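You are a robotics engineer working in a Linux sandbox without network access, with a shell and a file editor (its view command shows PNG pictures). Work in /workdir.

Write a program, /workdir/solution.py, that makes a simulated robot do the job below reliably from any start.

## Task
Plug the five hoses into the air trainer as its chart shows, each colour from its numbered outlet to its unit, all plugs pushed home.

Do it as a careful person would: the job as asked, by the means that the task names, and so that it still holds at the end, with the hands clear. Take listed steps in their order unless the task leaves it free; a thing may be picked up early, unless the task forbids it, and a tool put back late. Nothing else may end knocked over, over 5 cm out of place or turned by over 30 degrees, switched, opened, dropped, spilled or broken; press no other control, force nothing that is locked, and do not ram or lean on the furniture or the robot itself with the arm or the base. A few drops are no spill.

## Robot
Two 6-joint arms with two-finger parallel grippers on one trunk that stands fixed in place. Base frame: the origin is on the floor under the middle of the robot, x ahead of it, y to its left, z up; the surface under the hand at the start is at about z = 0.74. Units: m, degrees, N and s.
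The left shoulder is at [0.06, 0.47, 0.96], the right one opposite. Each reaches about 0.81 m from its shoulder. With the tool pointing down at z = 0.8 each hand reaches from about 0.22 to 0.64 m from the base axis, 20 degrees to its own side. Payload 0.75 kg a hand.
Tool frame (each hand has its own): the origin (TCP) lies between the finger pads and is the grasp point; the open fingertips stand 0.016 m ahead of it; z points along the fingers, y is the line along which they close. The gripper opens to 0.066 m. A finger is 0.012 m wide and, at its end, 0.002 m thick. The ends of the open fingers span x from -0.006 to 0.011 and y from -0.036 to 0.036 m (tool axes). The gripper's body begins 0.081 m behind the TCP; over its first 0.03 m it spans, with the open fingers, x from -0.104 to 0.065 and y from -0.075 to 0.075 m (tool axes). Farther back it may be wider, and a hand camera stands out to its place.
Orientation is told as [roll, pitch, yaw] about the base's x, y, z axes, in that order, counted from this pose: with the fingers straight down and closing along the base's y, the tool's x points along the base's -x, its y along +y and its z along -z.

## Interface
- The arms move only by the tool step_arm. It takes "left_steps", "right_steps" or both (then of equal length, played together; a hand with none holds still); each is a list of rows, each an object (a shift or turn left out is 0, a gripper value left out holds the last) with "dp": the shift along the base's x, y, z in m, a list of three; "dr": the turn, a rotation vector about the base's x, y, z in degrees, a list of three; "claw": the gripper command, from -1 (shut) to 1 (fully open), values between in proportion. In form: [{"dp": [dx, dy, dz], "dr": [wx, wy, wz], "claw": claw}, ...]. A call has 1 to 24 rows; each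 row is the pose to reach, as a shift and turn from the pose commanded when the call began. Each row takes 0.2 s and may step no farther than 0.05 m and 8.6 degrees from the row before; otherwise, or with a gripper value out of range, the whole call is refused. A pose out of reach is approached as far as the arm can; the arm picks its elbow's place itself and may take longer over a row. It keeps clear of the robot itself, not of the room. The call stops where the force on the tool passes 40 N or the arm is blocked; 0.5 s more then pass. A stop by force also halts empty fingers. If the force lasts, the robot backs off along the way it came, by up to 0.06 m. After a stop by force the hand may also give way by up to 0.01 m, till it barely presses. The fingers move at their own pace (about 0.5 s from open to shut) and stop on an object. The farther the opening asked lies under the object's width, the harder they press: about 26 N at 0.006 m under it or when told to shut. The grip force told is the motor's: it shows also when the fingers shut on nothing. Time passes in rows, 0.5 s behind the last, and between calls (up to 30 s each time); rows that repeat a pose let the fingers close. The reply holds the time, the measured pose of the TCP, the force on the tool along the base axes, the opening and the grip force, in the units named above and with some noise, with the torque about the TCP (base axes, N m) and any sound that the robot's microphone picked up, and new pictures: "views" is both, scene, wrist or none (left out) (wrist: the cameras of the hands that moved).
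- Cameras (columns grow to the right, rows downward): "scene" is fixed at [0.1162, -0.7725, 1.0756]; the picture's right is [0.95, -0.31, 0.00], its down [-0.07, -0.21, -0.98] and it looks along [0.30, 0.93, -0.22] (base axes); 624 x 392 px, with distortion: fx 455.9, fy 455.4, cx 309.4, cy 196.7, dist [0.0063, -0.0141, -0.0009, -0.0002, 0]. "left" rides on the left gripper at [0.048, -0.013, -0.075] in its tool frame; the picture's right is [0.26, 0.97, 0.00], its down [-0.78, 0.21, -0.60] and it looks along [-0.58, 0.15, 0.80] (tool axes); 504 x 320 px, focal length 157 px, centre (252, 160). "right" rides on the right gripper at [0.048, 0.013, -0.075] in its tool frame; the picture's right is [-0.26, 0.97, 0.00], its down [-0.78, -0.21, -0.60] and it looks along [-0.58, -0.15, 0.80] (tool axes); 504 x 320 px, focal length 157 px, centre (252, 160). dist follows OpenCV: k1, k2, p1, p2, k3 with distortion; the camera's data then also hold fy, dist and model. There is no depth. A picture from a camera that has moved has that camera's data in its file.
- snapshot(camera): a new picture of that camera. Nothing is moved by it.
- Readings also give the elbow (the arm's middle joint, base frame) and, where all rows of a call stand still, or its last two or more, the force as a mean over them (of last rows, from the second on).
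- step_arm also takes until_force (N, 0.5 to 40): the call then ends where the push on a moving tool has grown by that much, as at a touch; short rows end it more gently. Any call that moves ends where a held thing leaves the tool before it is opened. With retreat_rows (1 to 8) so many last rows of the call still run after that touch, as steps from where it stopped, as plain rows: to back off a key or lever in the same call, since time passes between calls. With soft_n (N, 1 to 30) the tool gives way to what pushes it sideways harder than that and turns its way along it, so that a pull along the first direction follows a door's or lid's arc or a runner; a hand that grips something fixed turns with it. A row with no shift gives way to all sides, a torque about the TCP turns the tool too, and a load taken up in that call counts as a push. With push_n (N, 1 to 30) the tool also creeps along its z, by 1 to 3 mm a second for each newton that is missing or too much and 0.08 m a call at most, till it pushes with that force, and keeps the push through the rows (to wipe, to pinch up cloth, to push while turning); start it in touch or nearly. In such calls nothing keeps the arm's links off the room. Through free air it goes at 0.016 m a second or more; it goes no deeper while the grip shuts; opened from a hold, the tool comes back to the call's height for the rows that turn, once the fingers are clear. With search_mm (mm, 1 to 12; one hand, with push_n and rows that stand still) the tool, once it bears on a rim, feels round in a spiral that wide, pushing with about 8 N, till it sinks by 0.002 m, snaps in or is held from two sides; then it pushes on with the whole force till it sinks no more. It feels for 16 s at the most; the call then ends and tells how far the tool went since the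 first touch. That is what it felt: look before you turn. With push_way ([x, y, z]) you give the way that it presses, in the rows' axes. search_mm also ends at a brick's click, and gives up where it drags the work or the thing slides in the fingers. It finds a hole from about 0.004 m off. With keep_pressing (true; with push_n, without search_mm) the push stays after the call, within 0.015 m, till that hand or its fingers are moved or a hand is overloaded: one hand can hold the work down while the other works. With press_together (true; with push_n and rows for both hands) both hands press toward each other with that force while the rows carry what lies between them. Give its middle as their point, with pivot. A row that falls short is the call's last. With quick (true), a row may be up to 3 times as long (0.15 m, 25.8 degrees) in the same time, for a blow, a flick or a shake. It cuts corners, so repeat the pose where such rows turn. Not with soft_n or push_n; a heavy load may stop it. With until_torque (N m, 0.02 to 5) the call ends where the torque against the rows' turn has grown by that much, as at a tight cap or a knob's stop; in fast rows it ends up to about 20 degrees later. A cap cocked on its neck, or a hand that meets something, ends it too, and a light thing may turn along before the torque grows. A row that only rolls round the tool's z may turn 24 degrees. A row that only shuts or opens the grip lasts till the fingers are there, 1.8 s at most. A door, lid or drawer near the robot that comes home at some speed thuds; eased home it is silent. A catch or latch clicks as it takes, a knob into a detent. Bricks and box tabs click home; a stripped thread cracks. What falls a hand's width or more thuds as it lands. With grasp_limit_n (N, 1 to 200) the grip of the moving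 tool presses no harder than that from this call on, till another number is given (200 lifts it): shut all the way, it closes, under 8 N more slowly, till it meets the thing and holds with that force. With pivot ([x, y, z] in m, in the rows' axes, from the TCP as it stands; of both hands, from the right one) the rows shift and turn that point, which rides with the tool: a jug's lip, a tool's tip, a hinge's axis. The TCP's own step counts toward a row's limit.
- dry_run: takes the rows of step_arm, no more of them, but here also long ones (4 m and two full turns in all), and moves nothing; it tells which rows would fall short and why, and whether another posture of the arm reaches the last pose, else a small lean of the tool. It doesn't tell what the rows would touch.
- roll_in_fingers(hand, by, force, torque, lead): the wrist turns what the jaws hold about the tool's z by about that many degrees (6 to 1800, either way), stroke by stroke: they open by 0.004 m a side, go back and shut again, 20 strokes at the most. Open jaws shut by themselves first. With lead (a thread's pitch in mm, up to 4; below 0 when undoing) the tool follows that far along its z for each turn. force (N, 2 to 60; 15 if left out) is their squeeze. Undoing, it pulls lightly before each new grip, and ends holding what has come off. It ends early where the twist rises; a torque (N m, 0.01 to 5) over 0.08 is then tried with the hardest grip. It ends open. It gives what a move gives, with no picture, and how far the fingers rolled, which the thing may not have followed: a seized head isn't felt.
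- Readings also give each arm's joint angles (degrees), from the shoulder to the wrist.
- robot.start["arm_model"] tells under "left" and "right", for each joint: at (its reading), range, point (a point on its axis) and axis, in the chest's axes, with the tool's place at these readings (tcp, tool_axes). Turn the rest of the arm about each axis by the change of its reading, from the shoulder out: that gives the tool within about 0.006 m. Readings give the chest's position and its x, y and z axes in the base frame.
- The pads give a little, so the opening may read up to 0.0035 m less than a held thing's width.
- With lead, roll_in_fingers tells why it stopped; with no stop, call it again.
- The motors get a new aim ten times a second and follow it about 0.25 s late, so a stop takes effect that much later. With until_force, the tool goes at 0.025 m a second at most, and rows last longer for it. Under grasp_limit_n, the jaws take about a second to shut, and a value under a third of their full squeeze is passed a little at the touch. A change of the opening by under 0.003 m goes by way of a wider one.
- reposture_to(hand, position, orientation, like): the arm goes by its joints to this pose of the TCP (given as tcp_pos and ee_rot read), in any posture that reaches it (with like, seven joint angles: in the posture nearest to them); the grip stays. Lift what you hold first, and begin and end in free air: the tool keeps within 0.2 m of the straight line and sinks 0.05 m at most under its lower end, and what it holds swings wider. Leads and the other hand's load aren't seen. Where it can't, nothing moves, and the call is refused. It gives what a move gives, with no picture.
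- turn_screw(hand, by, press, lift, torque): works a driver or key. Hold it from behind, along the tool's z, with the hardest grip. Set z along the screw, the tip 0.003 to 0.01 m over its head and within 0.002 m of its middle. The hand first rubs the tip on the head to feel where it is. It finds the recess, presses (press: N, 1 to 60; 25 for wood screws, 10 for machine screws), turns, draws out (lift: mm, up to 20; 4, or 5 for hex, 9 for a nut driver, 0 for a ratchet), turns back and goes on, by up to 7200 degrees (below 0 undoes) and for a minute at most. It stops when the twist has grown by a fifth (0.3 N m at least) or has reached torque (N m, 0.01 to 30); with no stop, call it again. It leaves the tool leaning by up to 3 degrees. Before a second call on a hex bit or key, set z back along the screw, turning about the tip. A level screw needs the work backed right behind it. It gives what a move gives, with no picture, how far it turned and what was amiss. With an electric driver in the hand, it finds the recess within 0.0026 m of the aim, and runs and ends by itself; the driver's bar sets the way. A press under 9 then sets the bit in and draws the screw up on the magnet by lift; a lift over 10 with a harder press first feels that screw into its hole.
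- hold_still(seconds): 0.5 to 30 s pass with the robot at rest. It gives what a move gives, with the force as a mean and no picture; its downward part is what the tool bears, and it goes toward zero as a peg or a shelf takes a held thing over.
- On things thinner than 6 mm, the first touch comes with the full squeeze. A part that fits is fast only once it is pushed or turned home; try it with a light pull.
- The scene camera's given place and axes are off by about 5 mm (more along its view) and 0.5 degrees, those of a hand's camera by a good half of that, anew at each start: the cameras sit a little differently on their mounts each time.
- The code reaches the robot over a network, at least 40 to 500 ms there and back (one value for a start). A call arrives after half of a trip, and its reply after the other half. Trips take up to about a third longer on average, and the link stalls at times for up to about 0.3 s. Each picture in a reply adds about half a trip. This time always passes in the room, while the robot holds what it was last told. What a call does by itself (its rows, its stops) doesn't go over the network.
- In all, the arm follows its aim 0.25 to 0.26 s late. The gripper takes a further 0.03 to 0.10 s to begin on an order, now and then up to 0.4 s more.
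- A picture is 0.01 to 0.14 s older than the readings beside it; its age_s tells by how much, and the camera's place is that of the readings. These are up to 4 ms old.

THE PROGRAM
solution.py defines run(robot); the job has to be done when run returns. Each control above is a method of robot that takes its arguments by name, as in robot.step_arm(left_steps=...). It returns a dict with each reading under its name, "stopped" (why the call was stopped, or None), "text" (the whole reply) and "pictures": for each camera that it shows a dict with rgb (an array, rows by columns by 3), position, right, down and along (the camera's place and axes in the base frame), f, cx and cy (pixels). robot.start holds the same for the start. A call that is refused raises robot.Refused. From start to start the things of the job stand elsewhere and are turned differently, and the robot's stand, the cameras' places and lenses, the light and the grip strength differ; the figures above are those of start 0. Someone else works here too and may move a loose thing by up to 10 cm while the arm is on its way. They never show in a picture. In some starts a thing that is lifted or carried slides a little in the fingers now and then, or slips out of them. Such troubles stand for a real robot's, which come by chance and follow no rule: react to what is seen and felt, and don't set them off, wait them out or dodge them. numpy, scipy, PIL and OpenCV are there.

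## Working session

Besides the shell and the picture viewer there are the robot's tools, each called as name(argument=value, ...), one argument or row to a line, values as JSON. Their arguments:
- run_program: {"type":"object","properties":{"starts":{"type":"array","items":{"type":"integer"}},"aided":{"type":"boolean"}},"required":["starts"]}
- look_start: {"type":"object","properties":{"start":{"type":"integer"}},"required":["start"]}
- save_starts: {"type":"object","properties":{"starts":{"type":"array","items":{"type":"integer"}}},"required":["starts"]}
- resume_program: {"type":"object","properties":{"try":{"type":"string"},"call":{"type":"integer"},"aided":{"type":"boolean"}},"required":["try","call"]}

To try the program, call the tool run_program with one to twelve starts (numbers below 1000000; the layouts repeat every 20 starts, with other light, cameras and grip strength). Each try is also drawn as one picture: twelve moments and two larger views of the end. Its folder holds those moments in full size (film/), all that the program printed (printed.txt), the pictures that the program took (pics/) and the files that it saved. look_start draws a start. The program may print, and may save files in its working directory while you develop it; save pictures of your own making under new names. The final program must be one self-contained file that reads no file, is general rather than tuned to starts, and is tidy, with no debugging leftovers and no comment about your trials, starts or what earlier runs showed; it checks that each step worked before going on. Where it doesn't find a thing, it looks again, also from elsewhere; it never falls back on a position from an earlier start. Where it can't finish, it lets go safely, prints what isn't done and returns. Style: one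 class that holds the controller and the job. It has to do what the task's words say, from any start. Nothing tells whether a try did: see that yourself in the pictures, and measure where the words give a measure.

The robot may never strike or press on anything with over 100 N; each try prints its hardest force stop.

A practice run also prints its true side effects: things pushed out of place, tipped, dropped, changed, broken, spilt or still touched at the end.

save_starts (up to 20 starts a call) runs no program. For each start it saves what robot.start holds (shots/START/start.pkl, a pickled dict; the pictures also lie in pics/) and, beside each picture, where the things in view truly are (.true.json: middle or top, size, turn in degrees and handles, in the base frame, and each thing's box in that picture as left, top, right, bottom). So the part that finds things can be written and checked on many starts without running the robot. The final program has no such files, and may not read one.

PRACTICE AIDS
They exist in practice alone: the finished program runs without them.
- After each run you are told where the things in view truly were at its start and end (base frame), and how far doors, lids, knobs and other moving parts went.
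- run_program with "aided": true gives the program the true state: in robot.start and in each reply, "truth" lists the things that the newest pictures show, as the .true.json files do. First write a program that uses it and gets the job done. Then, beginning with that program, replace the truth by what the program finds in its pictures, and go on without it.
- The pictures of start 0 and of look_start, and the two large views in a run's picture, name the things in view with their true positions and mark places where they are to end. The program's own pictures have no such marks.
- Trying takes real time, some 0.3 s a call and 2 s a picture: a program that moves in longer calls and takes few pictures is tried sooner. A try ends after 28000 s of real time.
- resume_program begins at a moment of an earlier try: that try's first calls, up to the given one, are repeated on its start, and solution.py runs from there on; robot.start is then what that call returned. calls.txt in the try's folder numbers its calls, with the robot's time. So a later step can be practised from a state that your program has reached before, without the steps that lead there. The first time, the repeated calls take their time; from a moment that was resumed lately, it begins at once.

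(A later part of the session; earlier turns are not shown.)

```bash
cd /workdir && cat src/60_job.py
```

```text
    # ------------------------------------------------------------------ looking

    def survey(self, first, rise=0.0):
        """Look over the table with both hands, this one first."""
        views = []
        for arm in sorted(self.arms, key=lambda arm: arm is not first):
            self.working = arm
            for x, y, z, tilt in ((-0.085, 0.06, 0.22, 12), (-0.21, 0.07, 0.2, 14), (-0.135, 0.27, 0.17, 30)):
                pose = self.station(arm, x, 0.04 + (y + rise) * arm.side, z + rise, tilt, -20 * arm.side)
                self.move(arm, self.within_reach(arm, pose), self.FULL_OPENING, 0.035)
                views.append(self.look(arm))
            self.park(arm)
            views.append(self.look(arm))
        self.study(views)
        self.log("survey", self.plugged, len(self.plugs), views=self.views, plugs=self.plugs)

    def seek(self, plug):
        """Look from several sides at the place where a plug seems to be hidden."""
        target = np.clip(plug.pose[:3, 3], [-0.2, -0.33, 0], [-0.02, 0.36, 0])
        self.working = arm = self.arm_for(target[1])
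        views = [self.look_at(arm, target, [back, aside * arm.side, 0.1], tilt)
                 for back, aside, tilt in ((-0.07, -0.02, 25), (-0.02, 0.02, 5), (-0.05, 0.07, 20))]
        self.park(arm)
        self.study(self.views + views, [plug.colour])
        self.log("seek", plug.colour, target, views=views, plugs=self.plugs)

    def look_again(self, grip):
        """Look from close by at what is to be taken, and plan the grip on it anew."""
        arm, old = grip.arm, grip.plug
        above = self.backed(grip.pose, self.APPROACH)
        self.move(arm, self.within_reach(arm, self.raised(above, 0.13)), 0.05)
        self.move(arm, self.within_reach(arm, self.raised(above, 0.085)))
        view = self.look(arm)
        self.study(self.views + [view], [old.colour])
        plug = min((plug for plug in self.plugs if plug.colour == old.colour),
                   key=lambda plug: np.linalg.norm((plug.pose - old.pose)[:3, 3]), default=None)
        if plug is None or grip.pull is None and (
                not plug.score or np.linalg.norm((plug.pose - old.pose)[:3, 3]) > 0.015):
            raise RuntimeError(f"the {old.colour} plug isn't where it was seen")
        plug.socket = old.socket
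        if grip.pull is None:
            self.log("again", self.show(plug.pose), "%.2f" % plug.score)
            self.refine(plug)
            self.log("refined", self.show(plug.pose), self.truth(plug.pose), view=view, pose=plug.pose)
        new = (self.plan_grip if grip.pull is None else self.plan_tug)(plug, [arm])
        if new is None:
            raise RuntimeError(f"the fingers have no room at the {plug.colour} plug")
        self.log("  grip", getattr(new, "tilt", 0), new.opening, getattr(new, "socket", new.pull), "cost %.1f" % new.cost, new.pose[:3, 3] * 1000)
        return new

    def refine(self, plug):
        """Fit a lying plug's outline in the nearest views that show it well."""
        centre, axis = plug.pose[None, :3, 3], plug.pose[None, :3, 0]
        views = [view for view in self.views if self.likeness(view, plug.colour, centre, axis)[0] > 0.45]
        views = sorted(views, key=lambda view: np.linalg.norm(view.camera[:3, 3] - centre))[:4]
        pose = self.fit_plug([(view, view.camera) for view in views], plug.pose,
                             [0.003, 0.003, 0.002, 0.001, 0.1, 0.15])
        plug.pose = self.plug_pose(pose[:3, 3], pose[:3, 0])

    def measure_hold(self, arm, hold):
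        """See how the plug lies in the fingers."""
        view = self.look(arm)
        seen = self.fit_plug([(view, arm.mount)], hold, [0.001, 0.0004, 0.0004, 0.001, 0.05, 0.02])
        self.log("hold", arm.opening, self.show(view.tool @ hold), self.show(view.tool @ seen), self.truth(view.tool @ seen), view=view, pose=view.tool @ seen)
        return seen

    def measure_hold_at_face(self, arm, hold):
        """The same while the pin stands on the trainer's face, which tells how far ahead it is."""
        view = self.look(arm)
        hold = self.nudged(hold, (0.0008 - self.carry(view.tool @ hold, self.TIP)[0]) * hold[:3, 0])
        seen = self.fit_plug([(view, arm.mount)], hold, [0.0003, 0.0006, 0.002, 0.001, 0.2, 0.05], 20)
        self.log("face", arm.opening, self.show(view.tool @ hold), self.show(view.tool @ seen), self.truth(view.tool @ seen), view=view, pose=view.tool @ seen)
        return seen

    def seat_depth(self, socket, colour):
        """See how deep a plug of this colour sits in a socket; None if there is none."""
        arm, home = self.arm_for(self.SOCKET_Y[socket]), self.socket_pose(socket)
        centres = home[:3, 3] - np.arange(0, 0.0135, 0.001)[:, None] * home[:3, 0]
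        for offset, tilt in (([-0.013, 0, 0.042], 10), ([-0.02, 0.03 * arm.side, 0.06], 15)):
            view = self.look_at(arm, home[:3, 3], offset, tilt)
            alike = self.likeness(view, colour, centres, np.tile(home[:3, 0], (len(centres), 1)))
            if view.located and alike.max() > self.SEEN:
                pose = self.fit_plug([(view, view.camera)], self.frame(np.eye(3), centres[alike.argmax()]),
                                     [0.005, 0.001, 0.0002, 0.001, 0.01, 0.03], 20)
                self.log("seat", socket, colour, "%.2f" % alike.max(), self.show(pose), self.truth(pose), view=view, pose=pose)
                return self.carry(pose, self.TIP)[0]
        self.log("seat", socket, colour, "EMPTY %.2f" % alike.max(), view=view, pose=home)
        return None

    # ----------------------------------------------------------------- handling

    def raised(self, pose, height):
        """The pose straight above another with the TCP at least this high."""
        return self.nudged(pose, np.array([0, 0, max(height - pose[2, 3], 0)]))

    def backed(self, pose, distance):
        """A pose drawn back along the fingers."""
        return self.nudged(pose, -distance * pose[:3, 2])

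    def off_table(self, pose, opening):
        """A pose drawn back just so far that the fingertips clear the table."""
        corners = list(product((-0.006, 0.011), (-opening / 2 - 0.002, opening / 2 + 0.002), [0.016]))
        return self.backed(pose, min(self.carry(pose, corners)[:, 2].min() + 0.0003, 0) / pose[2, 2])

    def close_in(self, arm, pose, opening, narrow, approach=APPROACH):
        """Bring the open fingers down round something, along their own direction."""
        above, near = self.within_reach(arm, self.backed(pose, approach)), self.backed(pose, 0.016)
        if np.linalg.norm((above - self.tool(arm))[:2, 3]) > 0.01:
            self.move(arm, self.within_reach(arm, self.raised(above, 0.085)), opening)
        self.move(arm, above, opening)
        self.move(arm, near, pace=0.012, until_force=self.BUMP)
        self.trim(arm, near, self.PINCH, [0.0012, 0.0012, 0.003], 3)
        goal = self.off_table(pose, narrow)
        self.move(arm, self.backed(self.off_table(pose, opening), 0.001), pace=0.004)
        self.move(arm, goal, narrow, pace=0.001)
        self.log("  at", self.twist(goal, self.tool(arm))[:3] * 1000, arm.force)
        for _ in range(2):
            if arm.force[2] < 8:
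                self.trim(arm, goal, self.PINCH, [0.004, 0.004, 0.0012], 1)
        if arm.force[2] > 8:
            self.bear(arm, self.tool(arm), [0, 0, -1])
        self.log("  at", self.twist(goal, self.tool(arm))[:3] * 1000, arm.force)
        if (self.tool(arm) - goal)[2, 3] > 0.003:
            raise RuntimeError("something lies under the fingertips")

    def shut(self, arm, squeeze=200):
        """Shut the fingers; a stop halts them halfway, so they are then told once more."""
        if self.set_opening(arm, 0, grasp_limit_n=squeeze)["stopped"]:
            self.set_opening(arm, 0)

    @staticmethod
    def check_grip(arm, least=0.011, most=0.0155):
        if not least < arm.opening < most:
            raise RuntimeError(f"the fingers stand {arm.opening:.4f} m apart and have no proper hold")

    def pick_up(self, grip):
        """Take a plug off the table and return its pose in the tool's frame."""
        arm, pose, lying = grip.arm, grip.pose, grip.plug.pose
        self.close_in(arm, pose, grip.opening, 0.018)
        self.shut(arm)
        self.log("  closed", arm.opening)
        self.check_grip(arm, self.FIRM, 0.0142)
        hold = np.linalg.inv(self.tool(arm)) @ self.raised(lying, self.REST_Z)
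        hold = self.frame(Rotation.from_euler("y", np.arctan2(-hold[2, 0], hold[0, 0])).as_matrix(),
                          hold[:3, 3] * [1, 0, 1])
        back = np.array([min(-0.085 - pose[0, 3], -0.012), 0, 0]) - 0.012 * lying[:3, 0] * (pose[0, 3] > -0.17)
        for goal in (self.nudged(pose, [0, 0, 0.012] - 0.012 * lying[:3, 0]),
                     self.raised(self.nudged(pose, back), 0.04), self.raised(self.nudged(pose, back), self.CARRY_Z)):
            self.move(arm, self.within_reach(arm, goal), pace=0.012, until_force=self.BUMP)
        self.check_grip(arm)
        return hold

    def tug(self, grip):
        """Take a hose lightly and draw its plug out to where it can be taken."""
        arm = grip.arm
        self.close_in(arm, grip.pose, grip.opening, 0.013)
        self.shut(arm, 12)
        self.log("  closed", arm.opening)
        self.check_grip(arm, 0.0025, 0.011)
        lifted = self.nudged(grip.pose, np.array([0, 0, 0.006]))
        self.move(arm, lifted)
        self.move(arm, self.nudged(lifted, grip.pull), pace=0.008, until_force=self.BUMP)
        self.move(arm, self.nudged(lifted, grip.pull + [0, 0, 0.022 - lifted[2, 3]]), pace=0.008)
        self.let_go(arm)

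    def push_home(self, arm, aim, tip):
        """Push ever harder straight into the socket; return whether the pin went in."""
        depths = [-0.002]
        for force in range(1, 24, 2):
            goal = self.nudged(aim, np.array([np.clip(depths[-1] + 0.0015, 0.001, self.PIN_LENGTH + 0.004), 0, 0]))
            reply = self.bear(arm, goal, [force, 0, 0])
            self.log("    push", force, self.carry(self.tool(arm), tip) * 1000, arm.force, arm.opening, "snap" in reply["text"], reply["stopped"] or "")
            self.check_grip(arm)
            miss = self.carry(self.tool(arm), tip) - self.carry(aim, tip)
            depths.append(miss[0])
            progress = depths[-1] - depths[1]
            if reply["stopped"] or arm.opening < self.FIRM - 0.0003 or miss[0] > self.PIN_LENGTH + 0.004:
                return progress > 0.004
            if "heard: snap" in reply["text"]:
                self.bear(arm, self.nudged(self.tool(arm), np.array([0.0005, 0, 0])), [force + 1, 0, 0])
                return True
            if force >= 11 and progress < 0.002 or force >= 15 and progress < 0.005:
                return False
            if force <= 5 and miss[0] > 0.0015:
                aim = self.nudged(aim, miss * [0, 0.6, 0.3])
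        return True

    def draw_back(self, arm, aim, tip):
        """Ease the push off and draw the pin clear of the socket."""
        for force in (0, -3, -6, -9, -12, -15):
            depth = self.carry(self.tool(arm), tip)[0]
            if force and depth < 0.001:
                break
            self.bear(arm, self.nudged(aim, np.array([depth - 0.003, 0, 0])), [force, 0, 0])
        self.bear(arm, self.nudged(aim, np.array([-0.008, 0, 0])), [0, 0, 0])

    def plug_in(self, grip, hold):
        """Carry a held plug to its socket and push it in; return whether it went in."""
        arm, socket = grip.arm, grip.socket
        strain, lean = self.socket_lean(arm, socket, hold)
        if strain > 6:
            return False

        def aim(depth):
            return self.tool_for(self.socket_pose(socket, depth), hold, lean)

        self.move(arm, self.within_reach(arm, self.raised(aim(-0.05), self.CARRY_Z)), pace=0.018)
        self.move(arm, self.within_reach(arm, self.raised(aim(-0.016), self.CARRY_Z - 0.01)), pace=0.015)
        self.move(arm, aim(-0.011), pace=0.01)
        self.check_grip(arm)
        hold = self.measure_hold(arm, hold)
        for _ in range(3):
            if arm.opening < self.FIRM or self.strain(arm, aim(self.PIN_LENGTH)) > 9:
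                break
            tip = self.carry(hold, self.TIP)
            self.move(arm, aim(-0.005), pace=0.005)
            self.trim(arm, aim(-0.002), tip, [0.0012, 0.0007, 0.0007])
            self.log("  aimed", lean, (self.carry(self.tool(arm), tip) - self.carry(aim(0), tip)) * 1000, arm.force)
            at_face = aim(0)
            self.unchecked[socket] = grip.plug.colour
            if self.push_home(arm, at_face, tip):
                self.bear(arm, self.tool(arm), [2, 0, 0])
                self.let_go(arm)
                return True
            self.bear(arm, self.tool(arm), [3, 0, 0])
            hold = self.measure_hold_at_face(arm, hold)
            self.draw_back(arm, at_face, tip)
        return False

    def push_again(self, socket, depth):
        """Take hold of a plug that stands out of its socket and push it home."""
        pose, arm = self.socket_pose(socket, depth), self.arm_for(self.SOCKET_Y[socket])
        hold = self.hold_for(min((26, 33, 20), key=lambda tilt: self.socket_strain(arm, socket, tilt)))
        self.close_in(arm, self.tool_for(pose, hold, self.socket_lean(arm, socket, hold)[1]), 0.024, 0.02, 0.03)
        self.shut(arm)
        self.check_grip(arm)
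        for force in range(5, 20, 2):
            reply = self.bear(arm, self.nudged(self.tool(arm), np.array([0.0005, 0, 0])), [force, 0, 0])
            self.log("    repush", force, self.tool(arm)[:3, 3] * 1000, arm.force, arm.opening, "snap" in reply["text"], reply["stopped"] or "")
            if reply["stopped"] or "heard: snap" in reply["text"] or force > 13 and arm.force[0] < -20:
                break
        self.bear(arm, self.tool(arm), [2, 0, 0])
        self.let_go(arm)

    def secure(self, socket, colour):
        """Look at a socket and push its plug till it is seen to be home; return whether it is."""
        for slack in (0.0009, 0.0014, 0.002):
            depth = self.seat_depth(socket, colour)
            if depth is None:
                self.plugged.pop(socket, None)
                return False
            self.plugged[socket] = colour
            if depth > self.PIN_LENGTH - slack:
                return True
            self.log("PUSH AGAIN", socket, depth)
            self.push_again(socket, depth)
        return False

    def lay_down(self, grip, hold):
        """Lay a held plug where it can be taken better."""
        arm = grip.arm
        here = self.tool(arm)
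        here = self.nudged(here, np.array([min(-0.06 - here[0, 3], 0), 0, 0]))
        self.move(arm, self.within_reach(arm, self.raised(here, self.CARRY_Z)), pace=0.012)
        place, lean = self.resting_place(grip, hold)
        self.log("lay", self.show(place), lean)
        pose = self.nudged(self.tool_for(place, hold, lean), np.array([0, 0, 0.004]))
        self.move(arm, self.within_reach(arm, self.raised(pose, self.CARRY_Z)), pace=0.018)
        self.move(arm, pose, pace=0.012)
        self.let_go(arm)

    def let_go(self, arm):
        """Open the fingers a little and draw them up, clear of plugs and hoses."""
        self.set_opening(arm, max(arm.opening + 0.005, 0.023))
        pose = self.tool(arm)
        if pose[2, 3] > 0.04:
            pose = self.nudged(pose, 0.02 * self.unit(-pose[:3, 2] * [0.3, 1, 1]))
        else:
            pose = self.backed(pose, self.APPROACH)
        self.move(arm, self.within_reach(arm, pose), pace=0.008)
        self.move(arm, self.within_reach(arm, self.raised(self.nudged(pose, np.array([-0.01, 0, 0])), 0.1)))

    def recover(self, arm):
        """After a failed step, put down whatever the hand holds and raise it."""
        pose = self.tool(arm)
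        with suppress(*self.troubles):
            if 0.003 < arm.opening < 0.017 and pose[2, 3] > 0.035:
                pose = self.nudged(pose, np.array([min(-0.11 - pose[0, 3], 0), 0, 0]))
                for goal in (pose, self.nudged(pose, np.array([0, 0, 0.032 - pose[2, 3]]))):
                    self.move(arm, self.within_reach(arm, goal), pace=0.012)
        for _ in range(3):
            with suppress(*self.troubles):
                if self.tool(arm)[2, 3] < 0.09 or arm.opening < 0.017:
                    self.let_go(arm)

    # ------------------------------------------------------------------ the job

    def check_sockets(self):
        """Make sure of the sockets at which something may have changed."""
        for socket in sorted(self.unchecked):
            self.take_turn(self.arm_for(self.SOCKET_Y[socket]))
            self.home[socket] = self.secure(socket, self.unchecked[socket])
            del self.unchecked[socket]

    def take_turn(self, arm):
        """Make room for an arm by parking the one that worked last."""
        if arm is not self.working:
            self.park(self.working)
        self.working = arm

    def next_grip(self):
        """Look, if need be also from elsewhere, till a plug or a hose can be taken; None if none can."""
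        for rise in (0.0, 0.04, -0.02):
            self.survey(self.working, rise)
            grip = self.choose()
            wanted = [grip.plug.colour, *self.plugged.values()] if grip else self.COLOURS
            for plug in [plug for plug in self.plugs if plug.score < 0.4 and plug.colour in wanted]:
                self.seek(plug)
                grip = self.choose()
            if grip:
                return grip
            self.misses.clear()
        return None

    def handle(self, grip):
        """Bring one plug into its socket, or a step nearer to it."""
        self.working = grip.arm
        self.log("TAKE", grip.plug.colour, grip.plug.socket, getattr(grip, "socket", "tug"), grip.arm.name)
        try:
            grip = self.look_again(grip)
            if grip.pull is not None:
                self.tug(grip)
                return
            hold = self.pick_up(grip)
        finally:
            self.misses.append((grip.plug.colour, grip.pose[:3, 3]))
        if grip.socket is None or not self.plug_in(grip, hold):
            self.lay_down(grip, hold)

    def work(self):
        """Plug in one plug after the other, and look at them all once more at the end."""
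        for _ in range(self.ROUNDS):
            try:
                self.check_sockets()
                if len(self.plugged) == len(self.SOCKET_Y):
                    self.unchecked = dict(self.plugged)
                    self.check_sockets()
                    if len(self.plugged) == len(self.SOCKET_Y):
                        return
                grip = self.next_grip()
                if grip is None:
                    return
                self.handle(grip)
            except self.troubles as trouble:
                self.log("TROUBLE", trouble)
                self.recover(self.working)

    def run(self):
        try:
            self.get_ready()
            self.work()
        except self.troubles as trouble:
            print(f"Not done: no hose is plugged in, because {trouble}.")
            return
        with suppress(*self.troubles):
            self.park(self.working)
        undone = [colour for colour, sockets in self.chart.items() if not all(map(self.home.get, sockets))]
        print(f"Not done: not home at both ends: {', '.join(undone)}." if undone else "All ten plugs are home.")
```

```bash
cd /workdir && cat src/00_head.py src/10_geom.py src/30_move.py
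```

```text
"""Plug five hoses into the air trainer as its chart shows.

All planning is done in the trainer's frame: the origin lies on the table under
the middle outlet, x points into the sockets, y to the left and z up (metres).
Each hand camera locates itself against the trainer's printed features, which
corrects the arm's own, rather rough, pose readings.
"""
from contextlib import suppress
from itertools import product
from types import SimpleNamespace as Record

import cv2
import numpy as np
from scipy import ndimage
from scipy.optimize import linear_sum_assignment
from scipy.spatial.transform import Rotation


class HosePlugger:
    """The controller and the job."""

    HANDS = ("left", "right")

    # The trainer. Sockets are listed from left to right.
    SOCKET_Y = np.array([302.9, 227.9, 152.95, 72, 36, 0, -36, -72, -152, -232]) / 1000
    SOCKET_Z = 0.048
    OUTLETS = (3, 4, 5, 6, 7)
    UNITS = (0, 1, 2, 8, 9)
    CHART_X = 0.1163
    CHART_ROWS_Z = 0.2822 - 0.03518 * np.arange(5)

    # A plug as cylinders (from, to, radius) along its x: hose end, ferrule, body and pin.
    PLUG = np.array([[-25, -22, 3.2], [-22, -12, 4.6], [-12, 12, 7.5], [12, 26, 2.7]]) / 1000
    TIP = np.array([0.026, 0.0, 0.0])
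    PIN_LENGTH = 0.014
    REST_Z = 0.0075
    TAIL = np.array([-0.022, 0.0, 0.0])
    HOSE_LENGTH = 0.345
    HOSE_STEP = 0.0075

    # The space over the table as a grid of cells, and the x and y at which the table ends.
    CORNER = np.array([-0.3, -0.36, 0.0015])
    CELL = 0.003
    CELLS = (100, 266, 30)
    TABLE_EDGE = -0.3

    # Middle and half range of log(red / green), log(blue / green) and log(brightness),
    # all counted from the table's colour in the same picture.
    MATERIALS = {
        "red": ((1.0, 0.0, -0.6), (0.55, 0.25, 1.6)),
        "green": ((-0.6, -0.42, -0.6), (0.36, 0.3, 1.6)),
        "blue": ((-0.28, 0.66, -0.5), (0.25, 0.38, 1.6)),
        "yellow": ((0.3, -1.08, -0.2), (0.15, 0.48, 1.5)),
        "black": ((0.14, 0.06, -1.1), (0.1, 0.17, 0.95)),
        "brass": ((0.27, -0.33, 0.0), (0.17, 0.3, 1.3)),
        "steel": ((0.14, 0.03, 0.1), (0.09, 0.17, 0.75)),
        "table": ((0.0, 0.0, -0.2), (0.07, 0.09, 1.5)),
    }
    COLOURS = ("red", "green", "blue", "yellow", "black")
    SEEN = 0.25

    # One finger as three convex parts (mm, tool axes, y counted from its pad).
    FINGER = (
        [[7.9, 0.8, 18.5], [-1.35, 0.1, 15.8], [-27.5, 7.45, -56.1], [18.75, 24.8, -35.7]],
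        [[24.85, 16.5, -43.5], [26.4, 26.2, -44.5], [27.9, 26.2, -49.7], [26.0, 27.1, -54.7],
         [21.5, 27.1, -58.9], [20.0, 20.0, -37.85], [-29.2, 8.2, -57.5]],
        [[19.1, 27.2, -59.0], [18.8, 27.5, -82.2], [-18.5, 7.8, -59.3], [-19.4, 8.1, -96.1]],
    )
    # The gripper's body as boxes (lower and upper corner, tool axes).
    PALM = np.array([[[-30, -75, -111], [30, 75, -81]], [[-104, -30, -140], [-30, 30, -81]],
                     [[30, -40, -110], [70, 40, -62]]]) / 1000
    FULL_OPENING = 0.066
    TOOL_DOWN = np.diag([-1.0, 1.0, -1.0])
    JOINTS = [0, 1, 3, 4, 5, 6]
    STIFFNESS = np.array([70.0, 250.0, 300.0, 85.0, 130.0, 15.0])

    # Where the pads pinch a plug (tool axes), and the TCP's height while it carries one.
    PINCH = np.array([0.003, 0.0, 0.0118])
    CARRY_Z = 0.088
    APPROACH = 0.065
    DETOUR = 4.0
    FIRM = 0.01305
    BUMP = 25
    ROUNDS = 36

    def __init__(self, robot):
        self.robot = robot
        self.random = np.random.default_rng(0)
        self.edges = self.trainer_edges()
        self.base = self.frame(np.eye(3), [-0.52, 0.0, -0.74])
        self.arms = [self.make_arm(hand) for hand in self.HANDS]
        self.chart = None
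        self.views = []
        self.plugs = []
        self.hoses = {}
        self.plugged = {}
        self.unchecked = {}
        self.home = {}
        self.misses = []
        self.working = self.arms[0]
        self.troubles = (RuntimeError, robot.Refused, np.linalg.LinAlgError)
        self.socket_strains = {}
    # ---------------------------------------------------------------- geometry

    @staticmethod
    def frame(rotation, position):
        """A 4 x 4 pose."""
        pose = np.eye(4)
        pose[:3, :3], pose[:3, 3] = rotation, position
        return pose

    @classmethod
    def nudged(cls, pose, twist):
        """The pose shifted by twist[:3] and turned about its origin by twist[3:]."""
        turn = Rotation.from_rotvec(twist[3:]).as_matrix() if len(twist) > 3 else np.eye(3)
        return cls.frame(turn @ pose[:3, :3], pose[:3, 3] + twist[:3])

    @staticmethod
    def twist(start, end):
        """The shift and turn that take one pose to another."""
        turn = Rotation.from_matrix(end[:3, :3] @ start[:3, :3].T).as_rotvec()
        return np.r_[end[:3, 3] - start[:3, 3], turn]

    @staticmethod
    def carry(pose, points):
        """Points given in a pose's frame, in the frame that the pose is given in."""
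        return np.asarray(points) @ pose[:3, :3].T + pose[:3, 3]

    @staticmethod
    def unit(vectors):
        return vectors / (np.linalg.norm(vectors, axis=-1, keepdims=True) + 1e-12)

    @staticmethod
    def project(view, points, camera=None):
        """Pixels of points; those behind the camera land far outside the picture."""
        camera = view.camera if camera is None else camera
        local = (points - camera[..., None, :3, 3]) @ camera[..., :3, :3]
        return local[..., :2] / np.maximum(local[..., 2:], 1e-4) * view.focal + view.centre

    @staticmethod
    def sample(image, pixels):
        """Bilinear values of a float image; zero outside it."""
        flat = np.clip(pixels, -9, 9999).reshape(-1, 2).astype(np.float32)
        count = len(flat)
        grid = np.pad(flat, ((0, 1024 - count % 1024), (0, 0))).reshape(-1, 1024, 2)
        values = cv2.remap(image, grid, None, cv2.INTER_LINEAR)
        return values.reshape(-1, *image.shape[2:])[:count].reshape(pixels.shape[:-1] + image.shape[2:])

    @classmethod
    def hull_distance(cls, pixels, corners):
        """Signed distance of pixels from the convex hull of corners, negative inside."""
        hull = corners[cv2.convexHull(corners.astype(np.float32), returnPoints=False)[:, 0]]
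        normals = cls.unit(np.roll(hull, -1, 0) - hull)[:, ::-1] * [1, -1]
        return (pixels @ normals.T - (hull * normals).sum(1)).max(-1)

    @staticmethod
    def slopes(function, values, step):
        """A function's value and its derivatives (last axis) by finite differences."""
        here = function(values)
        steps = np.eye(len(values)) * step
        return here, np.stack([(function(values + s) - here) / s.sum() for s in steps], -1)

    def best_guess(self, score, mean, covariance, count, rounds=7):
        """Maximise a score by sampling ever more closely round the best samples."""
        zero = np.zeros(len(mean))
        guesses = mean + self.random.multivariate_normal(zero, covariance, count)
        for _ in range(rounds):
            best = guesses[np.argsort(-score(guesses))[:max(20, count // 60)]]
            spread = self.random.multivariate_normal(zero, 0.3 * np.cov(best.T), count // 2)
            guesses = np.vstack([best, best[self.random.integers(len(best), size=count // 2)] + spread])
        return guesses[0]

    # -------------------------------------------------------------- kinematics

    def make_arm(self, hand):
        """Everything that is known about one arm."""
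        start = self.robot.start
        model = start["arm_model"][hand]
        chest = self.frame(np.array(start["chest axes"]).T, start["chest position"])
        tool_axes = Rotation.from_matrix(np.array(model["tool_axes"]).T).as_matrix()
        arm = Record(
            name=hand,
            home_joints=np.radians(model["at"])[self.JOINTS],
            home=chest @ self.frame(tool_axes, model["tcp"]),
            limits=np.radians(model["range"])[self.JOINTS],
            points=self.carry(chest, np.array(model["point"])[self.JOINTS]),
            axes=self.unit(np.array(model["axis"])[self.JOINTS] @ chest[:3, :3].T),
            lead=np.zeros(6), fixes=[], weights=None, gram=None)
        self.note_readings(arm, start)
        picture = start["pictures"][hand]
        axes = Rotation.from_matrix(np.array([picture[k] for k in ("right", "down", "along")]).T)
        arm.mount = np.linalg.inv(arm.reading) @ self.frame(axes.as_matrix(), picture["position"])
        arm.side = np.sign(arm.points[0, 1])
        return arm

    def note_readings(self, arm, reply):
        turn = Rotation.from_euler("xyz", reply[arm.name + "_ee_rot"], degrees=True).as_matrix()
        arm.reading = self.frame(turn @ self.TOOL_DOWN, reply[arm.name + "_tcp_pos"])
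        told = np.radians(reply[arm.name + "_joint angles"])[self.JOINTS]
        arm.joints = self.inverse(arm, arm.reading, told)[0]
        arm.opening = reply[arm.name + "_width"]
        arm.force = np.array(reply.get(arm.name + "_mean force", reply[arm.name + "_ft_force"]))

    def forward(self, arm, joints):
        """The tool's pose as the motors would read it, and the Jacobian (base frame)."""
        turn, shift, axes, points = np.eye(3), np.zeros(3), [], []
        steps = Rotation.from_rotvec(arm.axes * (joints - arm.home_joints)[:, None]).as_matrix()
        for axis, point, step in zip(arm.axes, arm.points, steps):
            axes.append(turn @ axis)
            points.append(turn @ point + shift)
            turn, shift = turn @ step, shift + turn @ (point - step @ point)
        pose = self.frame(turn, shift) @ arm.home
        return pose, np.hstack([np.cross(axes, pose[:3, 3] - np.array(points)), axes]).T

    def inverse(self, arm, pose, joints):
        """Joint angles near the given ones for a pose, and whether they reach it."""
        for _ in range(30):
            here, jacobian = self.forward(arm, joints)
            miss = self.twist(here, pose)
            if np.abs(miss).max() < 2e-5:
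                break
            step = np.linalg.solve(jacobian.T @ jacobian + 1e-5 * np.eye(6), jacobian.T @ miss)
            joints = joints + step * min(1, 0.4 / np.abs(step).max())
        return joints, np.abs(miss).max() < 3e-4

    # ------------------------------------------------------------------ moving

    def send(self, arm, commands, opening=None, **options):
        """Run one call whose rows are these commanded joint angles."""
        start = self.forward(arm, arm.joints + arm.lead)[0]
        rows = []
        for joints in commands:
            change = self.twist(start, self.forward(arm, joints)[0])
            rows.append({"dp": change[:3].tolist(), "dr": np.degrees(change[3:]).tolist()})
            if opening is not None:
                rows[-1]["claw"] = float(np.clip(2 * opening / self.FULL_OPENING - 1, -1, 1))
        reply = self.robot.step_arm(**{arm.name + "_steps": rows}, **options)
        self.note_readings(arm, reply)
        arm.lead = np.zeros(6) if reply["stopped"] else commands[-1] - arm.joints
        return reply

    def stiction(self, arm, joints):
        """How far each joint's command must lead before the joint gives way."""
        reach = np.linalg.norm(self.forward(arm, joints)[0][:2, 3] - arm.points[0, :2])
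        return np.radians([0.16, 0.08 + 1.42 * reach, 0.34, 0.11, 0.09, 0.11])

    def follow(self, arm, path, opening=None, **options):
        """Go through free air along joint angles, leading each joint by its stiction."""
        commands, before, lead = [], arm.joints, arm.lead
        for joints in path:
            step = joints - before
            lead = np.where(np.abs(step) > 4e-4, np.sign(step) * self.stiction(arm, joints), lead)
            commands.append(joints + lead)
            before = joints
        commands.append(commands[-1])
        for first in range(0, len(commands), 24):
            reply = self.send(arm, commands[first:first + 24], opening, **options)
            if reply["stopped"]:
                return reply
        band = self.stiction(arm, arm.joints)
        slid = (arm.joints - (before - step)) * np.sign(step) > np.radians([0.06, 0.06, 0.12, 0.2, 0.15, 0.2])
        arm.lead = np.where(slid, lead, np.clip(arm.lead, -0.9 * band, 0.9 * band))
        return reply

    def trim(self, arm, goal, point, slack, tries=6):
        """Creep until a point that rides with the tool is within slack (x, y, z) of its goal."""
        for _ in range(tries):
            tool = self.tool(arm)
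            miss = np.r_[self.carry(goal, point) - self.carry(tool, point), self.twist(tool, goal)[3:]]
            if np.linalg.norm(miss[:3] / slack) < 1:
                return True
            jacobian = self.jacobian_at(arm, arm.joints, tool[:3, :3] @ point)
            if np.linalg.norm(miss[:3]) < 0.003:
                jacobian[:, 1] = 0
            weights = 1 / np.r_[slack, np.full(3, 0.06)]
            step = np.linalg.lstsq(np.vstack([jacobian * weights[:, None], np.eye(6) / 0.05]),
                                   np.r_[miss * weights, np.zeros(6)], rcond=None)[0]
            self.follow(arm, [arm.joints + 0.85 * step])
        return False

    def jacobian_at(self, arm, joints, offset):
        """The Jacobian, in the trainer's axes, of a point at this offset from the TCP."""
        jacobian = np.kron(np.eye(2), self.base[:3, :3]) @ self.forward(arm, joints)[1]
        jacobian[:3] += np.cross(jacobian[3:].T, offset).T
        return jacobian

    def bear(self, arm, goal, force, **options):
        """In contact: make for a pose so that the fingertips would push there with this force."""
        joints = self.joints_for(arm, goal, arm.joints)
        if joints is None:
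            raise RuntimeError(f"the {arm.name} hand can't reach its goal")
        torques = self.jacobian_at(arm, joints, 0.013 * goal[:3, 2])[:3].T @ force
        start = arm.joints + arm.lead
        end = (joints + torques / self.STIFFNESS
               + self.stiction(arm, joints) * np.clip((joints - arm.joints) / 0.001, -1, 1))
        count = 2 + int(np.abs(end - start).max() / 0.02)
        return self.send(arm, list(np.linspace(start, end, count + 1)[1:]) + [end] * 2, **options)

    def move(self, arm, goal, opening=None, pace=0.03, **options):
        """Take the tool along a straight line to a pose."""
        start, first = self.tool(arm), arm.joints
        last = self.posture_for(arm, goal)
        if last is None:
            raise RuntimeError(f"the {arm.name} hand can't reach its goal")
        count = 1 + int(max(np.linalg.norm(goal[:3, 3] - start[:3, 3]) / pace, np.linalg.norm(last - first) / 0.09,
                            np.linalg.norm(self.twist(start, goal)[3:]) / 0.08))
        path = []
        for share in np.arange(1, count) / count:
            share -= 0.04 * np.sin(2 * np.pi * share)
            blend = first + share * (last - first)
            pose = self.frame(self.tool(arm, blend)[:3, :3], start[:3, 3] + share * (goal - start)[:3, 3])
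            joints = self.joints_for(arm, pose, blend, 1)
            path.append(blend if joints is None else joints)
        stopped = self.follow(arm, path + [last], opening, **options)["stopped"]
        if stopped:
            raise RuntimeError(f"the {arm.name} hand was stopped: {stopped}")

    def set_opening(self, arm, opening, **options):
        return self.send(arm, [arm.joints + arm.lead] * 2, opening, **options)

    @classmethod
    def attitude(cls, tilt, heading=0.0, lean=0.0):
        """Tool axes with the fingers tilted forward, leaning sideways and headed (degrees)."""
        return Rotation.from_euler("yxz", [-tilt, lean, heading], degrees=True).as_matrix() @ cls.TOOL_DOWN
```

```bash
cd /workdir && cat src/35_start.py src/50_plan.py
```

```text
    # ------------------------------------------------------------ getting ready

    def station(self, arm, x, y, z, tilt, heading=0.0, nearest=0.05):
        """A pose in the trainer's frame, kept on the arm's own side of the robot."""
        y = self.base[1, 3] + arm.side * max(arm.side * (y - self.base[1, 3]), nearest)
        return self.frame(self.attitude(tilt, heading), [x, y, z])

    def park(self, arm):
        """Take a hand out of the other one's way."""
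        pose = self.station(arm, -0.15, 0.04 + 0.28 * arm.side, 0.23, -2, -20 * arm.side, 0.29)
        self.move(arm, pose, self.FULL_OPENING, 0.035)

    def within_reach(self, arm, pose):
        """The pose itself or, if the arm can't take it, the first on the way to an easy one."""
        easy = self.station(arm, -0.15, np.clip(pose[1, 3], -0.25, 0.3), 0.16, 10, nearest=0.15)
        poses = (self.nudged(pose, share * self.twist(pose, easy)) for share in np.arange(0, 1, 0.05))
        return next((near for near in poses if self.strain(arm, near) < 6), easy)

    def look_at(self, arm, target, offset, tilt):
        """A view from about this offset, turned so that the target shows between the open fingers."""
        target = np.add(target, [0, -0.18 * arm.side * np.linalg.norm(offset), 0])
        place = self.station(arm, *(target + offset), tilt, nearest=0.02)[:3, 3]
        heading = np.degrees(np.arctan2(target[1] - place[1], max(target[0] - place[0], 0.05)))
        pose = self.frame(self.attitude(tilt, np.clip(heading, -40, 40)), place)
        self.move(arm, self.within_reach(arm, pose), self.FULL_OPENING)
        return self.look(arm)

    def check_camera(self, arm):
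        """Hold the fingers up against the room and calibrate the hand's camera on them."""
        for heading, height in ((15, 1.15), (30, 1.2), (0, 1.22)):
            place = self.carry(self.base, [0.4, 0.4 * arm.side, height])
            self.move(arm, self.frame(self.attitude(55, heading * arm.side), place), 0.02, pace=0.035)
            views = [self.photograph(arm)]
            self.set_opening(arm, self.FULL_OPENING)
            if self.calibrate_mount(arm, views + [self.photograph(arm)]):
                return
        raise RuntimeError(f"the {arm.name} camera doesn't show its fingers")

    def find_trainer(self, arm):
        """Look ahead for the trainer and tie the robot's base to it."""
        spread = np.diag([0.03, 0.07, 0.006, 0.04, 0.04, 0.04]) ** 2
        for aside, shift in ((0.05, 0.0), (0.1, 0.1), (0.2, -0.1), (0.0, 0.2), (0.3, -0.2)):
            self.move(arm, self.frame(self.attitude(30), self.carry(self.base, [0.36, aside * arm.side, 0.97])))
            view = self.photograph(arm)
            tool = self.nudged(self.tool(arm), np.array([0, shift, 0]))
            fit = self.fit_trainer(view, tool, spread, self.search_trainer(view, tool, spread))
            if fit and fit.matched > 250 and fit.share > 0.6:
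                wrist = [0, 0, -0.2]
                self.base[:3, 3] += (self.carry(self.nudged(tool, fit.change), wrist)
                                     - self.carry(self.tool(arm), wrist))
                self.locate(view)
                return
        raise RuntimeError("the trainer wasn't found")

    def study_trainer(self, arm, shift):
        """Views of the chart and of the units' labels on this arm's side."""
        views = [self.look_at(arm, [self.CHART_X, y, 0.21], np.add(offset, shift), tilt) for y, offset, tilt in (
            (0.03, [-0.22, 0, 0.09], 30), (-0.097, [-0.22, 0, 0.07], 30), (0.07 * arm.side - 0.03, [-0.19, 0, 0], 35))]
        views += [self.look_at(arm, [0, y, 0.078], np.add([-0.05, 0, 0.022], shift), 20)
                  for y in sorted(self.SOCKET_Y[list(self.UNITS)], key=abs) if y * arm.side > 0]
        self.park(arm)
        return [view for view in views if view.located]

    def flatten(self, views, x, y, z, width, height):
        """An upright picture, a pixel to the millimetre, of a patch that faces the robot."""
        rows, columns = np.mgrid[height / 2:-height / 2:-0.001, width / 2:-width / 2:-0.001]
        points = np.dstack([np.full_like(rows, x), y + columns, z + rows])

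        def worth(view):
            pixels = self.project(view, points)
            size = cv2.contourArea(pixels[[0, 0, -1, -1], [0, -1, -1, 0]].astype(np.float32))
            return size * self.sample(view.clear, pixels).mean() ** 100

        view = max((view for view in views if view.camera[2, 3] > 0.2 or x < self.CHART_X), key=worth)
        return self.sample(view.image, self.project(view, points))

    def word_shape(self, patch):
        """The ink of a word, cropped and scaled so that two prints of it look alike."""
        grey = patch.mean(2)
        ink = np.clip(1 - grey / (ndimage.grey_closing(grey, size=(3, 15)) + 1), 0, 1)
        rows, columns = (np.flatnonzero(sums >= 0.35 * np.percentile(sums, 90)) for sums in (ink.sum(1), ink.sum(0)))
        word = cv2.resize(ink[rows[0]:rows[-1] + 1, columns[0]:columns[-1] + 1], (48, 12),
                          interpolation=cv2.INTER_AREA)
        word = cv2.GaussianBlur(word, (0, 0), 0.8)
        return self.unit((word - word.mean(1, keepdims=True)).ravel())

    def read_chart(self, views):
        """Each colour's two sockets from left to right; None if the chart isn't read for sure."""
        labels = [self.word_shape(self.flatten(views, 0, self.SOCKET_Y[unit], 0.078, 0.058, 0.014))
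                  for unit in self.UNITS]
        words, bars = [], []
        for z in self.CHART_ROWS_Z:
            words.append(self.word_shape(self.flatten(views, self.CHART_X, -0.097, z + 0.0045, 0.142, 0.033)))
            bar = self.flatten(views, self.CHART_X, 0.04, z, 0.04, 0.03) + 3
            red, green, blue = np.log(np.median(bar[14:17], (0, 1)) / np.percentile(bar, 90, (0, 1)))
            bars.append(np.array([red - green, blue - green]) + self.MATERIALS["steel"][0][:2])
        hoses = np.array([self.MATERIALS[colour][0][:2] for colour in self.COLOURS])
        colours = np.linalg.norm(np.array(bars)[:, None] - hoses, axis=2).argmin(1)
        alike = np.array(words) @ np.array(labels).T
        units = linear_sum_assignment(alike, maximize=True)[1]
        self.log("chart", colours, np.array(bars).ravel(), units, alike.max(1), np.sort(alike, 1)[:, -2])
        if len(set(colours)) < 5 or np.sum((units == alike.argmax(1)) & (alike.max(1) > 0.45)) < 4:
            return None
        return {self.COLOURS[colour]: sorted((outlet, self.UNITS[unit]))
                for colour, outlet, unit in zip(colours, self.OUTLETS, units)}

    def get_ready(self):
        """Calibrate both cameras, find the trainer and read its chart."""
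        for arm in self.arms:
            self.check_camera(arm)
        self.find_trainer(self.arms[0])
        for shift in ([0, 0, 0], [-0.025, 0.01, 0.01], [0.01, -0.01, 0.02]):
            views = [view for arm in self.arms for view in self.study_trainer(arm, shift)]
            self.chart = len(views) > 7 and self.read_chart(views)
            if self.chart:
                return
        raise RuntimeError("the chart couldn't be read")

    # ----------------------------------------------------------------- planning

    def fixtures(self):
        """Boxes (lower and upper corner) round what the hands must keep clear of."""
        boxes = [[[0, -0.276, 0], [0.12, 0.345, 0.095]],
                 [[0.01, -0.095, 0], [0.12, 0.095, 0.125]],
                 [[0.11, -0.18, 0], [0.13, 0.245, 0.35]],
                 [[-0.13, 0.445, 0], [0.2, 0.8, 0.18]],
                 [[-0.3, 0.475, 0], [0.2, 0.8, 0.03]],
                 self.carry(self.base, [[-1, -1, 0], [0.2, 1, 0.83]])]
        boxes += [[[0.012, y - 0.018, 0], [0.045, y + 0.018, 0.165]] for y in self.SOCKET_Y[list(self.UNITS)]]
        return np.array(boxes)

    def clearance(self, pose, opening):
        """The least distance from the gripper to the fixtures, and from its body to the hoses."""
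        grid = np.mgrid[0:1:6j, 0:1:7j, 0:1:3j].reshape(3, -1).T
        palm = self.carry(pose, np.vstack([low + grid * (high - low) for low, high in self.PALM]))
        corners = np.vstack(self.FINGER) / 1000 + [0, opening / 2, 0]
        corners = np.vstack([corners, (corners + corners[0]) / 2])
        points = np.vstack([palm, self.carry(pose, np.vstack([corners, corners * [1, -1, 1]]))])[:, None]
        boxes = self.fixtures()
        gaps = np.maximum(np.maximum(boxes[:, 0] - points, points - boxes[:, 1]), 0)
        over_hoses = palm[:, 2] - np.interp(palm[:, 0], [-0.13, -0.07], [0.015, 0.055])
        return min(np.linalg.norm(gaps, axis=2).min(), over_hoses.min())

    def strain(self, arm, pose):
        """How awkward a pose is for an arm; infinite if it can't be taken."""
        gap = self.clearance(pose, 0.03)
        joints = self.posture_for(arm, pose) if gap > 0.002 else None
        if joints is None:
            return np.inf
        shoulder, elbow, roll, wrist, spin = np.abs(np.degrees(joints[1:]))
        excess = [(shoulder - 60) / 5, (60 - elbow) / 18, (roll - 80) / 30, (24 - wrist) / 8,
                  (spin - 155) / 12, (0.01 - gap) / 0.008]
        return np.sum(np.maximum(excess, 0) ** 2)

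    def hold_for(self, tilt, along=0.0):
        """A plug's pose in the tool's frame when the fingers take it with this tilt."""
        turn = self.attitude(tilt).T
        return self.frame(turn, self.PINCH + (0.003 - along) * turn[:, 0])

    def tool_for(self, plug_pose, hold, lean):
        """The tool's pose that has a held plug at this pose, leaning sideways round the plug."""
        roll = Rotation.from_euler("x", lean, degrees=True).as_matrix()
        return plug_pose @ self.frame(roll, np.zeros(3)) @ np.linalg.inv(hold)

    def socket_pose(self, socket, depth=PIN_LENGTH):
        """The pose of a plug whose tip is this deep in a socket."""
        return self.frame(np.eye(3), np.array([depth, self.SOCKET_Y[socket], self.SOCKET_Z]) - self.TIP)

    def easiest_lean(self, arm, plug_pose, hold, leans):
        """The least strain with which an arm has a held plug at a pose, and the lean for it."""
        return min((self.strain(arm, self.tool_for(plug_pose, hold, lean)) + 0.3 * (lean / max(leans)) ** 2, lean)
                   for lean in leans)

    def socket_lean(self, arm, socket, hold):
        return self.easiest_lean(arm, self.socket_pose(socket), hold, range(-24, 25, 8))

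    def socket_strain(self, arm, socket, tilt):
        key = arm.name, socket, tilt
        if key not in self.socket_strains:
            self.socket_strains[key] = self.socket_lean(arm, socket, self.hold_for(tilt))[0]
        return self.socket_strains[key]

    def arm_for(self, y):
        """The arm on whose side a place lies."""
        return max(self.arms, key=lambda arm: arm.side * (y - self.base[1, 3]))

    def plug_balls(self, pose, give):
        """Balls (x, y, z, radius and how far they may be pushed) that stand for a plug."""
        spots = np.array([[-18, 0, 0, 4.6], [-6, 0, 0, 7.5], [0, 0, 0, 7.5], [6, 0, 0, 7.5], [22, 0, 0, 3]]) / 1000
        return np.c_[self.carry(pose, spots[:, :3]), spots[:, 3], np.full(len(spots), give)]

    def obstacles(self, plug, spared=slice(0)):
        """Balls for the other plugs and for the hoses, less a stretch of the plug's own."""
        balls = [self.plug_balls(self.socket_pose(socket), 0.0003) for socket in self.plugged]
        balls += [self.plug_balls(other.pose, 0.008) for other in self.plugs if other is not plug]
        for colour, hose in self.hoses.items():
            points = (np.delete(plug.hose, spared, 0) if colour == plug.colour else hose)[:, :3]
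            free = np.linalg.norm(points[:, None] - self.anchors(colour), axis=2).min(1, initial=1)
            give = np.interp(free, [0, 0.02, 0.06], [0.0005, 0.003, 0.015])
            balls.append(np.c_[points, np.full(len(points), self.PLUG[0, 2]), give])
        return np.vstack(balls)

    def anchors(self, colour):
        """The points at which seated plugs hold a hose."""
        return np.reshape([self.carry(self.socket_pose(socket), self.TAIL)
                           for socket in self.chart[colour] if socket in self.plugged], (-1, 3))

    @staticmethod
    def hindrance(pose, opening, balls):
        """How much the fingers would catch or push aside on coming down to a pose."""
        x, y, z = ((balls[:, :3] - pose[:3, 3]) @ pose[:3, :3]).T
        radius, give = balls[:, 3:].T
        height = np.maximum(0.017 - z, 0)
        inside = np.array([x + 0.003, 0.009 - x, opening / 2 + 0.002 - np.abs(y)]) + radius
        caught = np.clip((inside.min(0) + 0.003) / 0.006, 0, 1) ** 2
        pushed = np.maximum((inside + np.outer([0.36, 0.28, 0.44], height)).min(0) + 0.001, 0) / give
        reached = np.clip((0.017 - z + radius) / 0.004, 0, 1)
        return 11 * (caught * reached).max() + (pushed * reached).max()

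    def lying(self, plug):
        """Where to aim for a plug: rather too low and too level than otherwise."""
        x, y, z = plug.pose[:3, 3]
        return self.plug_pose([x, y, max(z - 0.002, self.REST_Z)], self.unit(plug.pose[:3, 0] * [1, 1, 0.5]))

    def best_grip(self, grips, arms, extra):
        """The cheapest grip, with the arm for it; extra(arm, grip) is a further cost."""
        best, strains = Record(cost=25.0, arm=None), {}
        for grip in sorted(grips, key=lambda grip: grip.cost):
            for arm in arms:
                if grip.cost < best.cost and arm.side * (grip.pose[1, 3] - self.base[1, 3]) > -0.13:
                    cost, key = grip.cost + extra(arm, grip), (arm.name, grip.pose.tobytes())
                    if cost < best.cost and key not in strains:
                        strains[key] = self.strain(arm, grip.pose)
                        if strains[key] < np.inf:
                            strains[key] += 0.2 * self.strain(arm, self.backed(grip.pose, self.APPROACH))
                    if cost + strains.get(key, 0) < best.cost:
                        best = Record(**{**vars(grip), "arm": arm, "cost": cost + strains[key]})
        return best if best.arm else None

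    def plan_grip(self, plug, arms):
        """The best grip on a plug; its socket is None if that hand can only bring it nearer."""
        balls, lying, grips = self.obstacles(plug), self.lying(plug), []
        for tilt, lean, along in product((26, 20, 33, 40, 10, -5, -20), range(-14, 15, 7), (0, -0.003, 0.003)):
            pose = self.tool_for(lying, self.hold_for(tilt, along), lean)
            cost, opening = min((self.hindrance(pose, opening, balls) + 60 * (0.03 - opening), opening)
                                for opening in (0.03, 0.025, 0.021))
            cost += 0.03 * abs(tilt - 26) + 1.5 * (lean / 14) ** 2 + 150 * abs(along)
            grips.append(Record(plug=plug, pose=pose, opening=opening, tilt=tilt, cost=cost, pull=None))

        def onward(arm, grip):
            strain = self.socket_strain(arm, plug.socket, grip.tilt)
            return strain if strain < 2.5 else self.DETOUR

        grip = self.best_grip(grips, arms, onward)
        if grip:
            grip.socket = plug.socket if onward(grip.arm, grip) < self.DETOUR else None
        return grip

    def awkwardness(self, plug, centres):
        """What speaks against a plug lying at each of these places until it is taken."""
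        balls = self.obstacles(plug, slice(36))
        gaps = np.linalg.norm(centres[:, None, :2] - balls[:, :2], axis=2).min(1)
        outside = np.maximum([-0.22, -0.25] - centres[:, :2], centres[:, :2] - [-0.1, 0.37])
        return 4 * np.clip((0.04 - gaps) / 0.03, 0, 1) + 80 * np.maximum(outside, 0).sum(1)

    def plan_pull(self, plug, index):
        """The best way to pull at one point of a plug's hose: its cost and the shift."""
        point, behind = plug.hose[index, :3], index * self.HOSE_STEP
        headings, lengths = np.mgrid[0.25:1.76:0.125, 0.04:0.121:0.02].reshape(2, -1)
        pulls = self.direction(np.pi * headings, 0 * headings) * lengths[:, None]
        ends = point + pulls
        apart = (ends - plug.pose[:3, 3]) * [1, 1, 0]
        towed = np.maximum(np.linalg.norm(apart, axis=1) - behind + self.TAIL[0], 0)
        costs = (self.awkwardness(plug, plug.pose[:3, 3] + towed[:, None] * self.unit(apart)) + 8 * lengths
                 + 100 * np.maximum(0.04 - towed, 0) + 1 + self.unit(apart)[:, 0]
                 + 500 * np.maximum(np.maximum([-0.27, -0.28] - ends[:, :2], ends[:, :2] - [-0.08, 0.38]), 0).sum(1))
        tracks = (point + np.linspace(0, 1, 9)[:, None, None] * pulls)[..., None, :2]
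        for colour, hose in self.hoses.items():
            span = np.linalg.norm(ends[:, None] - self.anchors(colour), axis=2).sum(1)
            if colour == plug.colour:
                costs += 200 * np.maximum(span + behind + 0.04 - self.HOSE_LENGTH, 0)
            else:
                met = np.linalg.norm(tracks - hose[:, :2], axis=3).min((0, 2)) < 0.012
                costs += met * (0.7 + 200 * np.maximum(span + 0.04 - self.HOSE_LENGTH, 0))
        return costs.min(), pulls[costs.argmin()]

    def plan_tug(self, plug, arms):
        """The best grip on the hose of a plug that can't be taken, to draw it into the open."""
        grips = []
        for index in range(2, 28):
            x, y, z, support = plug.hose[index]
            if support < 0.3 or z > 0.05 or min(x, y) < self.TABLE_EDGE + 0.01:
                continue
            pull_cost, pull = self.plan_pull(plug, index)
            balls = self.obstacles(plug, slice(index - 2, index + 3))
            axis = self.unit((plug.hose[index - 2] - plug.hose[index + 2])[:3] * [1, 1, 0])
            for way, tilt, lean in product((axis, -axis), (30, 15, 0, -15), (-8, 0, 8)):
                if way[0] > -0.4:
                    lying = self.plug_pose([x, y, max(z - 0.005, 0.0045)], way)
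                    pose = self.tool_for(lying, self.hold_for(tilt, 0.003), lean)
                    cost = (self.DETOUR - support + pull_cost + self.hindrance(pose, 0.02, balls)
                            + 0.05 * index + 0.02 * abs(tilt - 15) + 0.15 * abs(lean))
                    grips.append(Record(plug=plug, pose=pose, opening=0.02, cost=cost + self.bad_luck(plug, pose), pull=pull))
        grips = sorted(grips, key=lambda grip: grip.cost)[:150]
        return self.best_grip(grips, arms, lambda arm, grip: self.strain(arm, self.nudged(grip.pose, grip.pull)))

    def bad_luck(self, plug, pose):
        """A cost for the grips that have already been tried on this hose near a pose."""
        return 3 * sum(colour == plug.colour and np.linalg.norm(place - pose[:3, 3]) < 0.015
                       for colour, place in self.misses)

    def socket_for(self, plug):
        """The free socket of a plug's colour, or of two the one that leaves its hose untwisted."""
        free = [socket for socket in self.chart[plug.colour] if socket not in self.plugged]
        x, y = np.diff(plug.hose[:, :2], axis=0).T
        headings = np.unwrap(np.arctan2(y, x))
        return free[0 if headings[-1] > headings[0] else -1]

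    def drawback(self, plug):
        """What speaks against plugging this plug in before the others.

        A hose that is begun is finished at once. It is begun with the end that tows the other one
        out into the open, and so that it neither sweeps through loose plugs nor comes to lie over them.
        """
        sockets = self.chart[plug.colour]
        if any(socket in self.plugged for socket in sockets):
            return -12.0
        outward, goal = 1 if plug.socket == sockets[0] else -1, self.SOCKET_Y[plug.socket]
        cost = np.interp(outward * (goal - plug.pose[1, 3]), [-0.055, 0, 0.06, 0.2], [14, 7, 0.5, 0])
        covered = [*self.SOCKET_Y[sockets], goal + 0.03 * outward, plug.pose[1, 3]]
        for x, y in (other.pose[:2, 3] for other in self.plugs if other.colour != plug.colour):
            cost += np.interp(min(y - min(covered), max(covered) - y), [-0.03, 0.03], [0, 2])
            cost += 2 * (outward * plug.twin[1, 3] < outward * y < outward * goal - 0.08)
            cost += (np.interp(np.abs(y - self.SOCKET_Y[sockets]).min(), [0.03, 0.05], [4, 0])
                     * np.interp(x, [-0.09, -0.05], [0, 1]))
        return cost

    def choose(self):
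        """The grip to take next, on a plug or on its hose; None if there is none."""
        best, least = None, np.inf
        for plug in self.plugs:
            plug.socket = self.socket_for(plug)
        for plug in sorted(self.plugs, key=self.drawback):
            rank = self.drawback(plug) + 2 * (1 - plug.score)
            if plug.score and rank < least:
                grip = self.plan_grip(plug, self.arms)
                self.log(" ", plug.colour, plug.socket, self.show(plug.pose), "score %.2f drawback %.1f" % (plug.score, self.drawback(plug)), grip and "%s t%d o%.3f s%s cost %.1f" % (grip.arm.name, grip.tilt, grip.opening, grip.socket, grip.cost))
                if grip and rank + grip.cost + self.bad_luck(plug, grip.pose) < least:
                    best, least = grip, rank + grip.cost + self.bad_luck(plug, grip.pose)
            rank += sum(colour == plug.colour for colour, _ in self.misses)
            if rank + self.DETOUR < least:
                grip = self.plan_tug(plug, self.arms)
                self.log("  tug", plug.colour, grip and "%s at %s by %s cost %.1f" % (grip.arm.name, grip.pose[:3, 3] * 1000, grip.pull * 1000, grip.cost))
                if grip and rank + grip.cost < least:
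                    best, least = grip, rank + grip.cost
        return best

    def resting_place(self, grip, hold):
        """Where and with what lean to lay a plug so that the hand nearest to its socket can take it well."""
        plug, taker = grip.plug, self.arm_for(self.SOCKET_Y[grip.plug.socket])
        middle = self.tool(grip.arm)[1, 3] if taker is grip.arm else self.base[1, 3] + 0.025 * taker.side
        centres = np.mgrid[-0.2:-0.09:0.02, -0.06:0.061:0.02, 0:1].reshape(3, -1).T + [0, middle, self.REST_Z]
        spans = np.linalg.norm(centres[:, None] - self.anchors(plug.colour), axis=2).sum(1)
        costs = (self.awkwardness(plug, centres) + np.abs(centres[:, :2] - [-0.14, middle]) @ [5, 10]
                 + 100 * np.maximum(spans - 0.25, 0))
        places = []
        for index in np.argsort(costs)[:25]:
            heading = np.clip(3 * (centres[index, 1] - plug.twin[1, 3]), -0.5, 0.5)
            pose = self.plug_pose(centres[index], self.direction(heading, 0))
            strain, lean = self.easiest_lean(grip.arm, pose, hold, (-16, 0, 16))
            strain += min(self.easiest_lean(taker, pose, self.hold_for(33), (-16, 0, 16))[0], 9)
            places.append((costs[index] + strain, pose, lean))
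        return min(places, key=lambda place: place[0])[1:]
```

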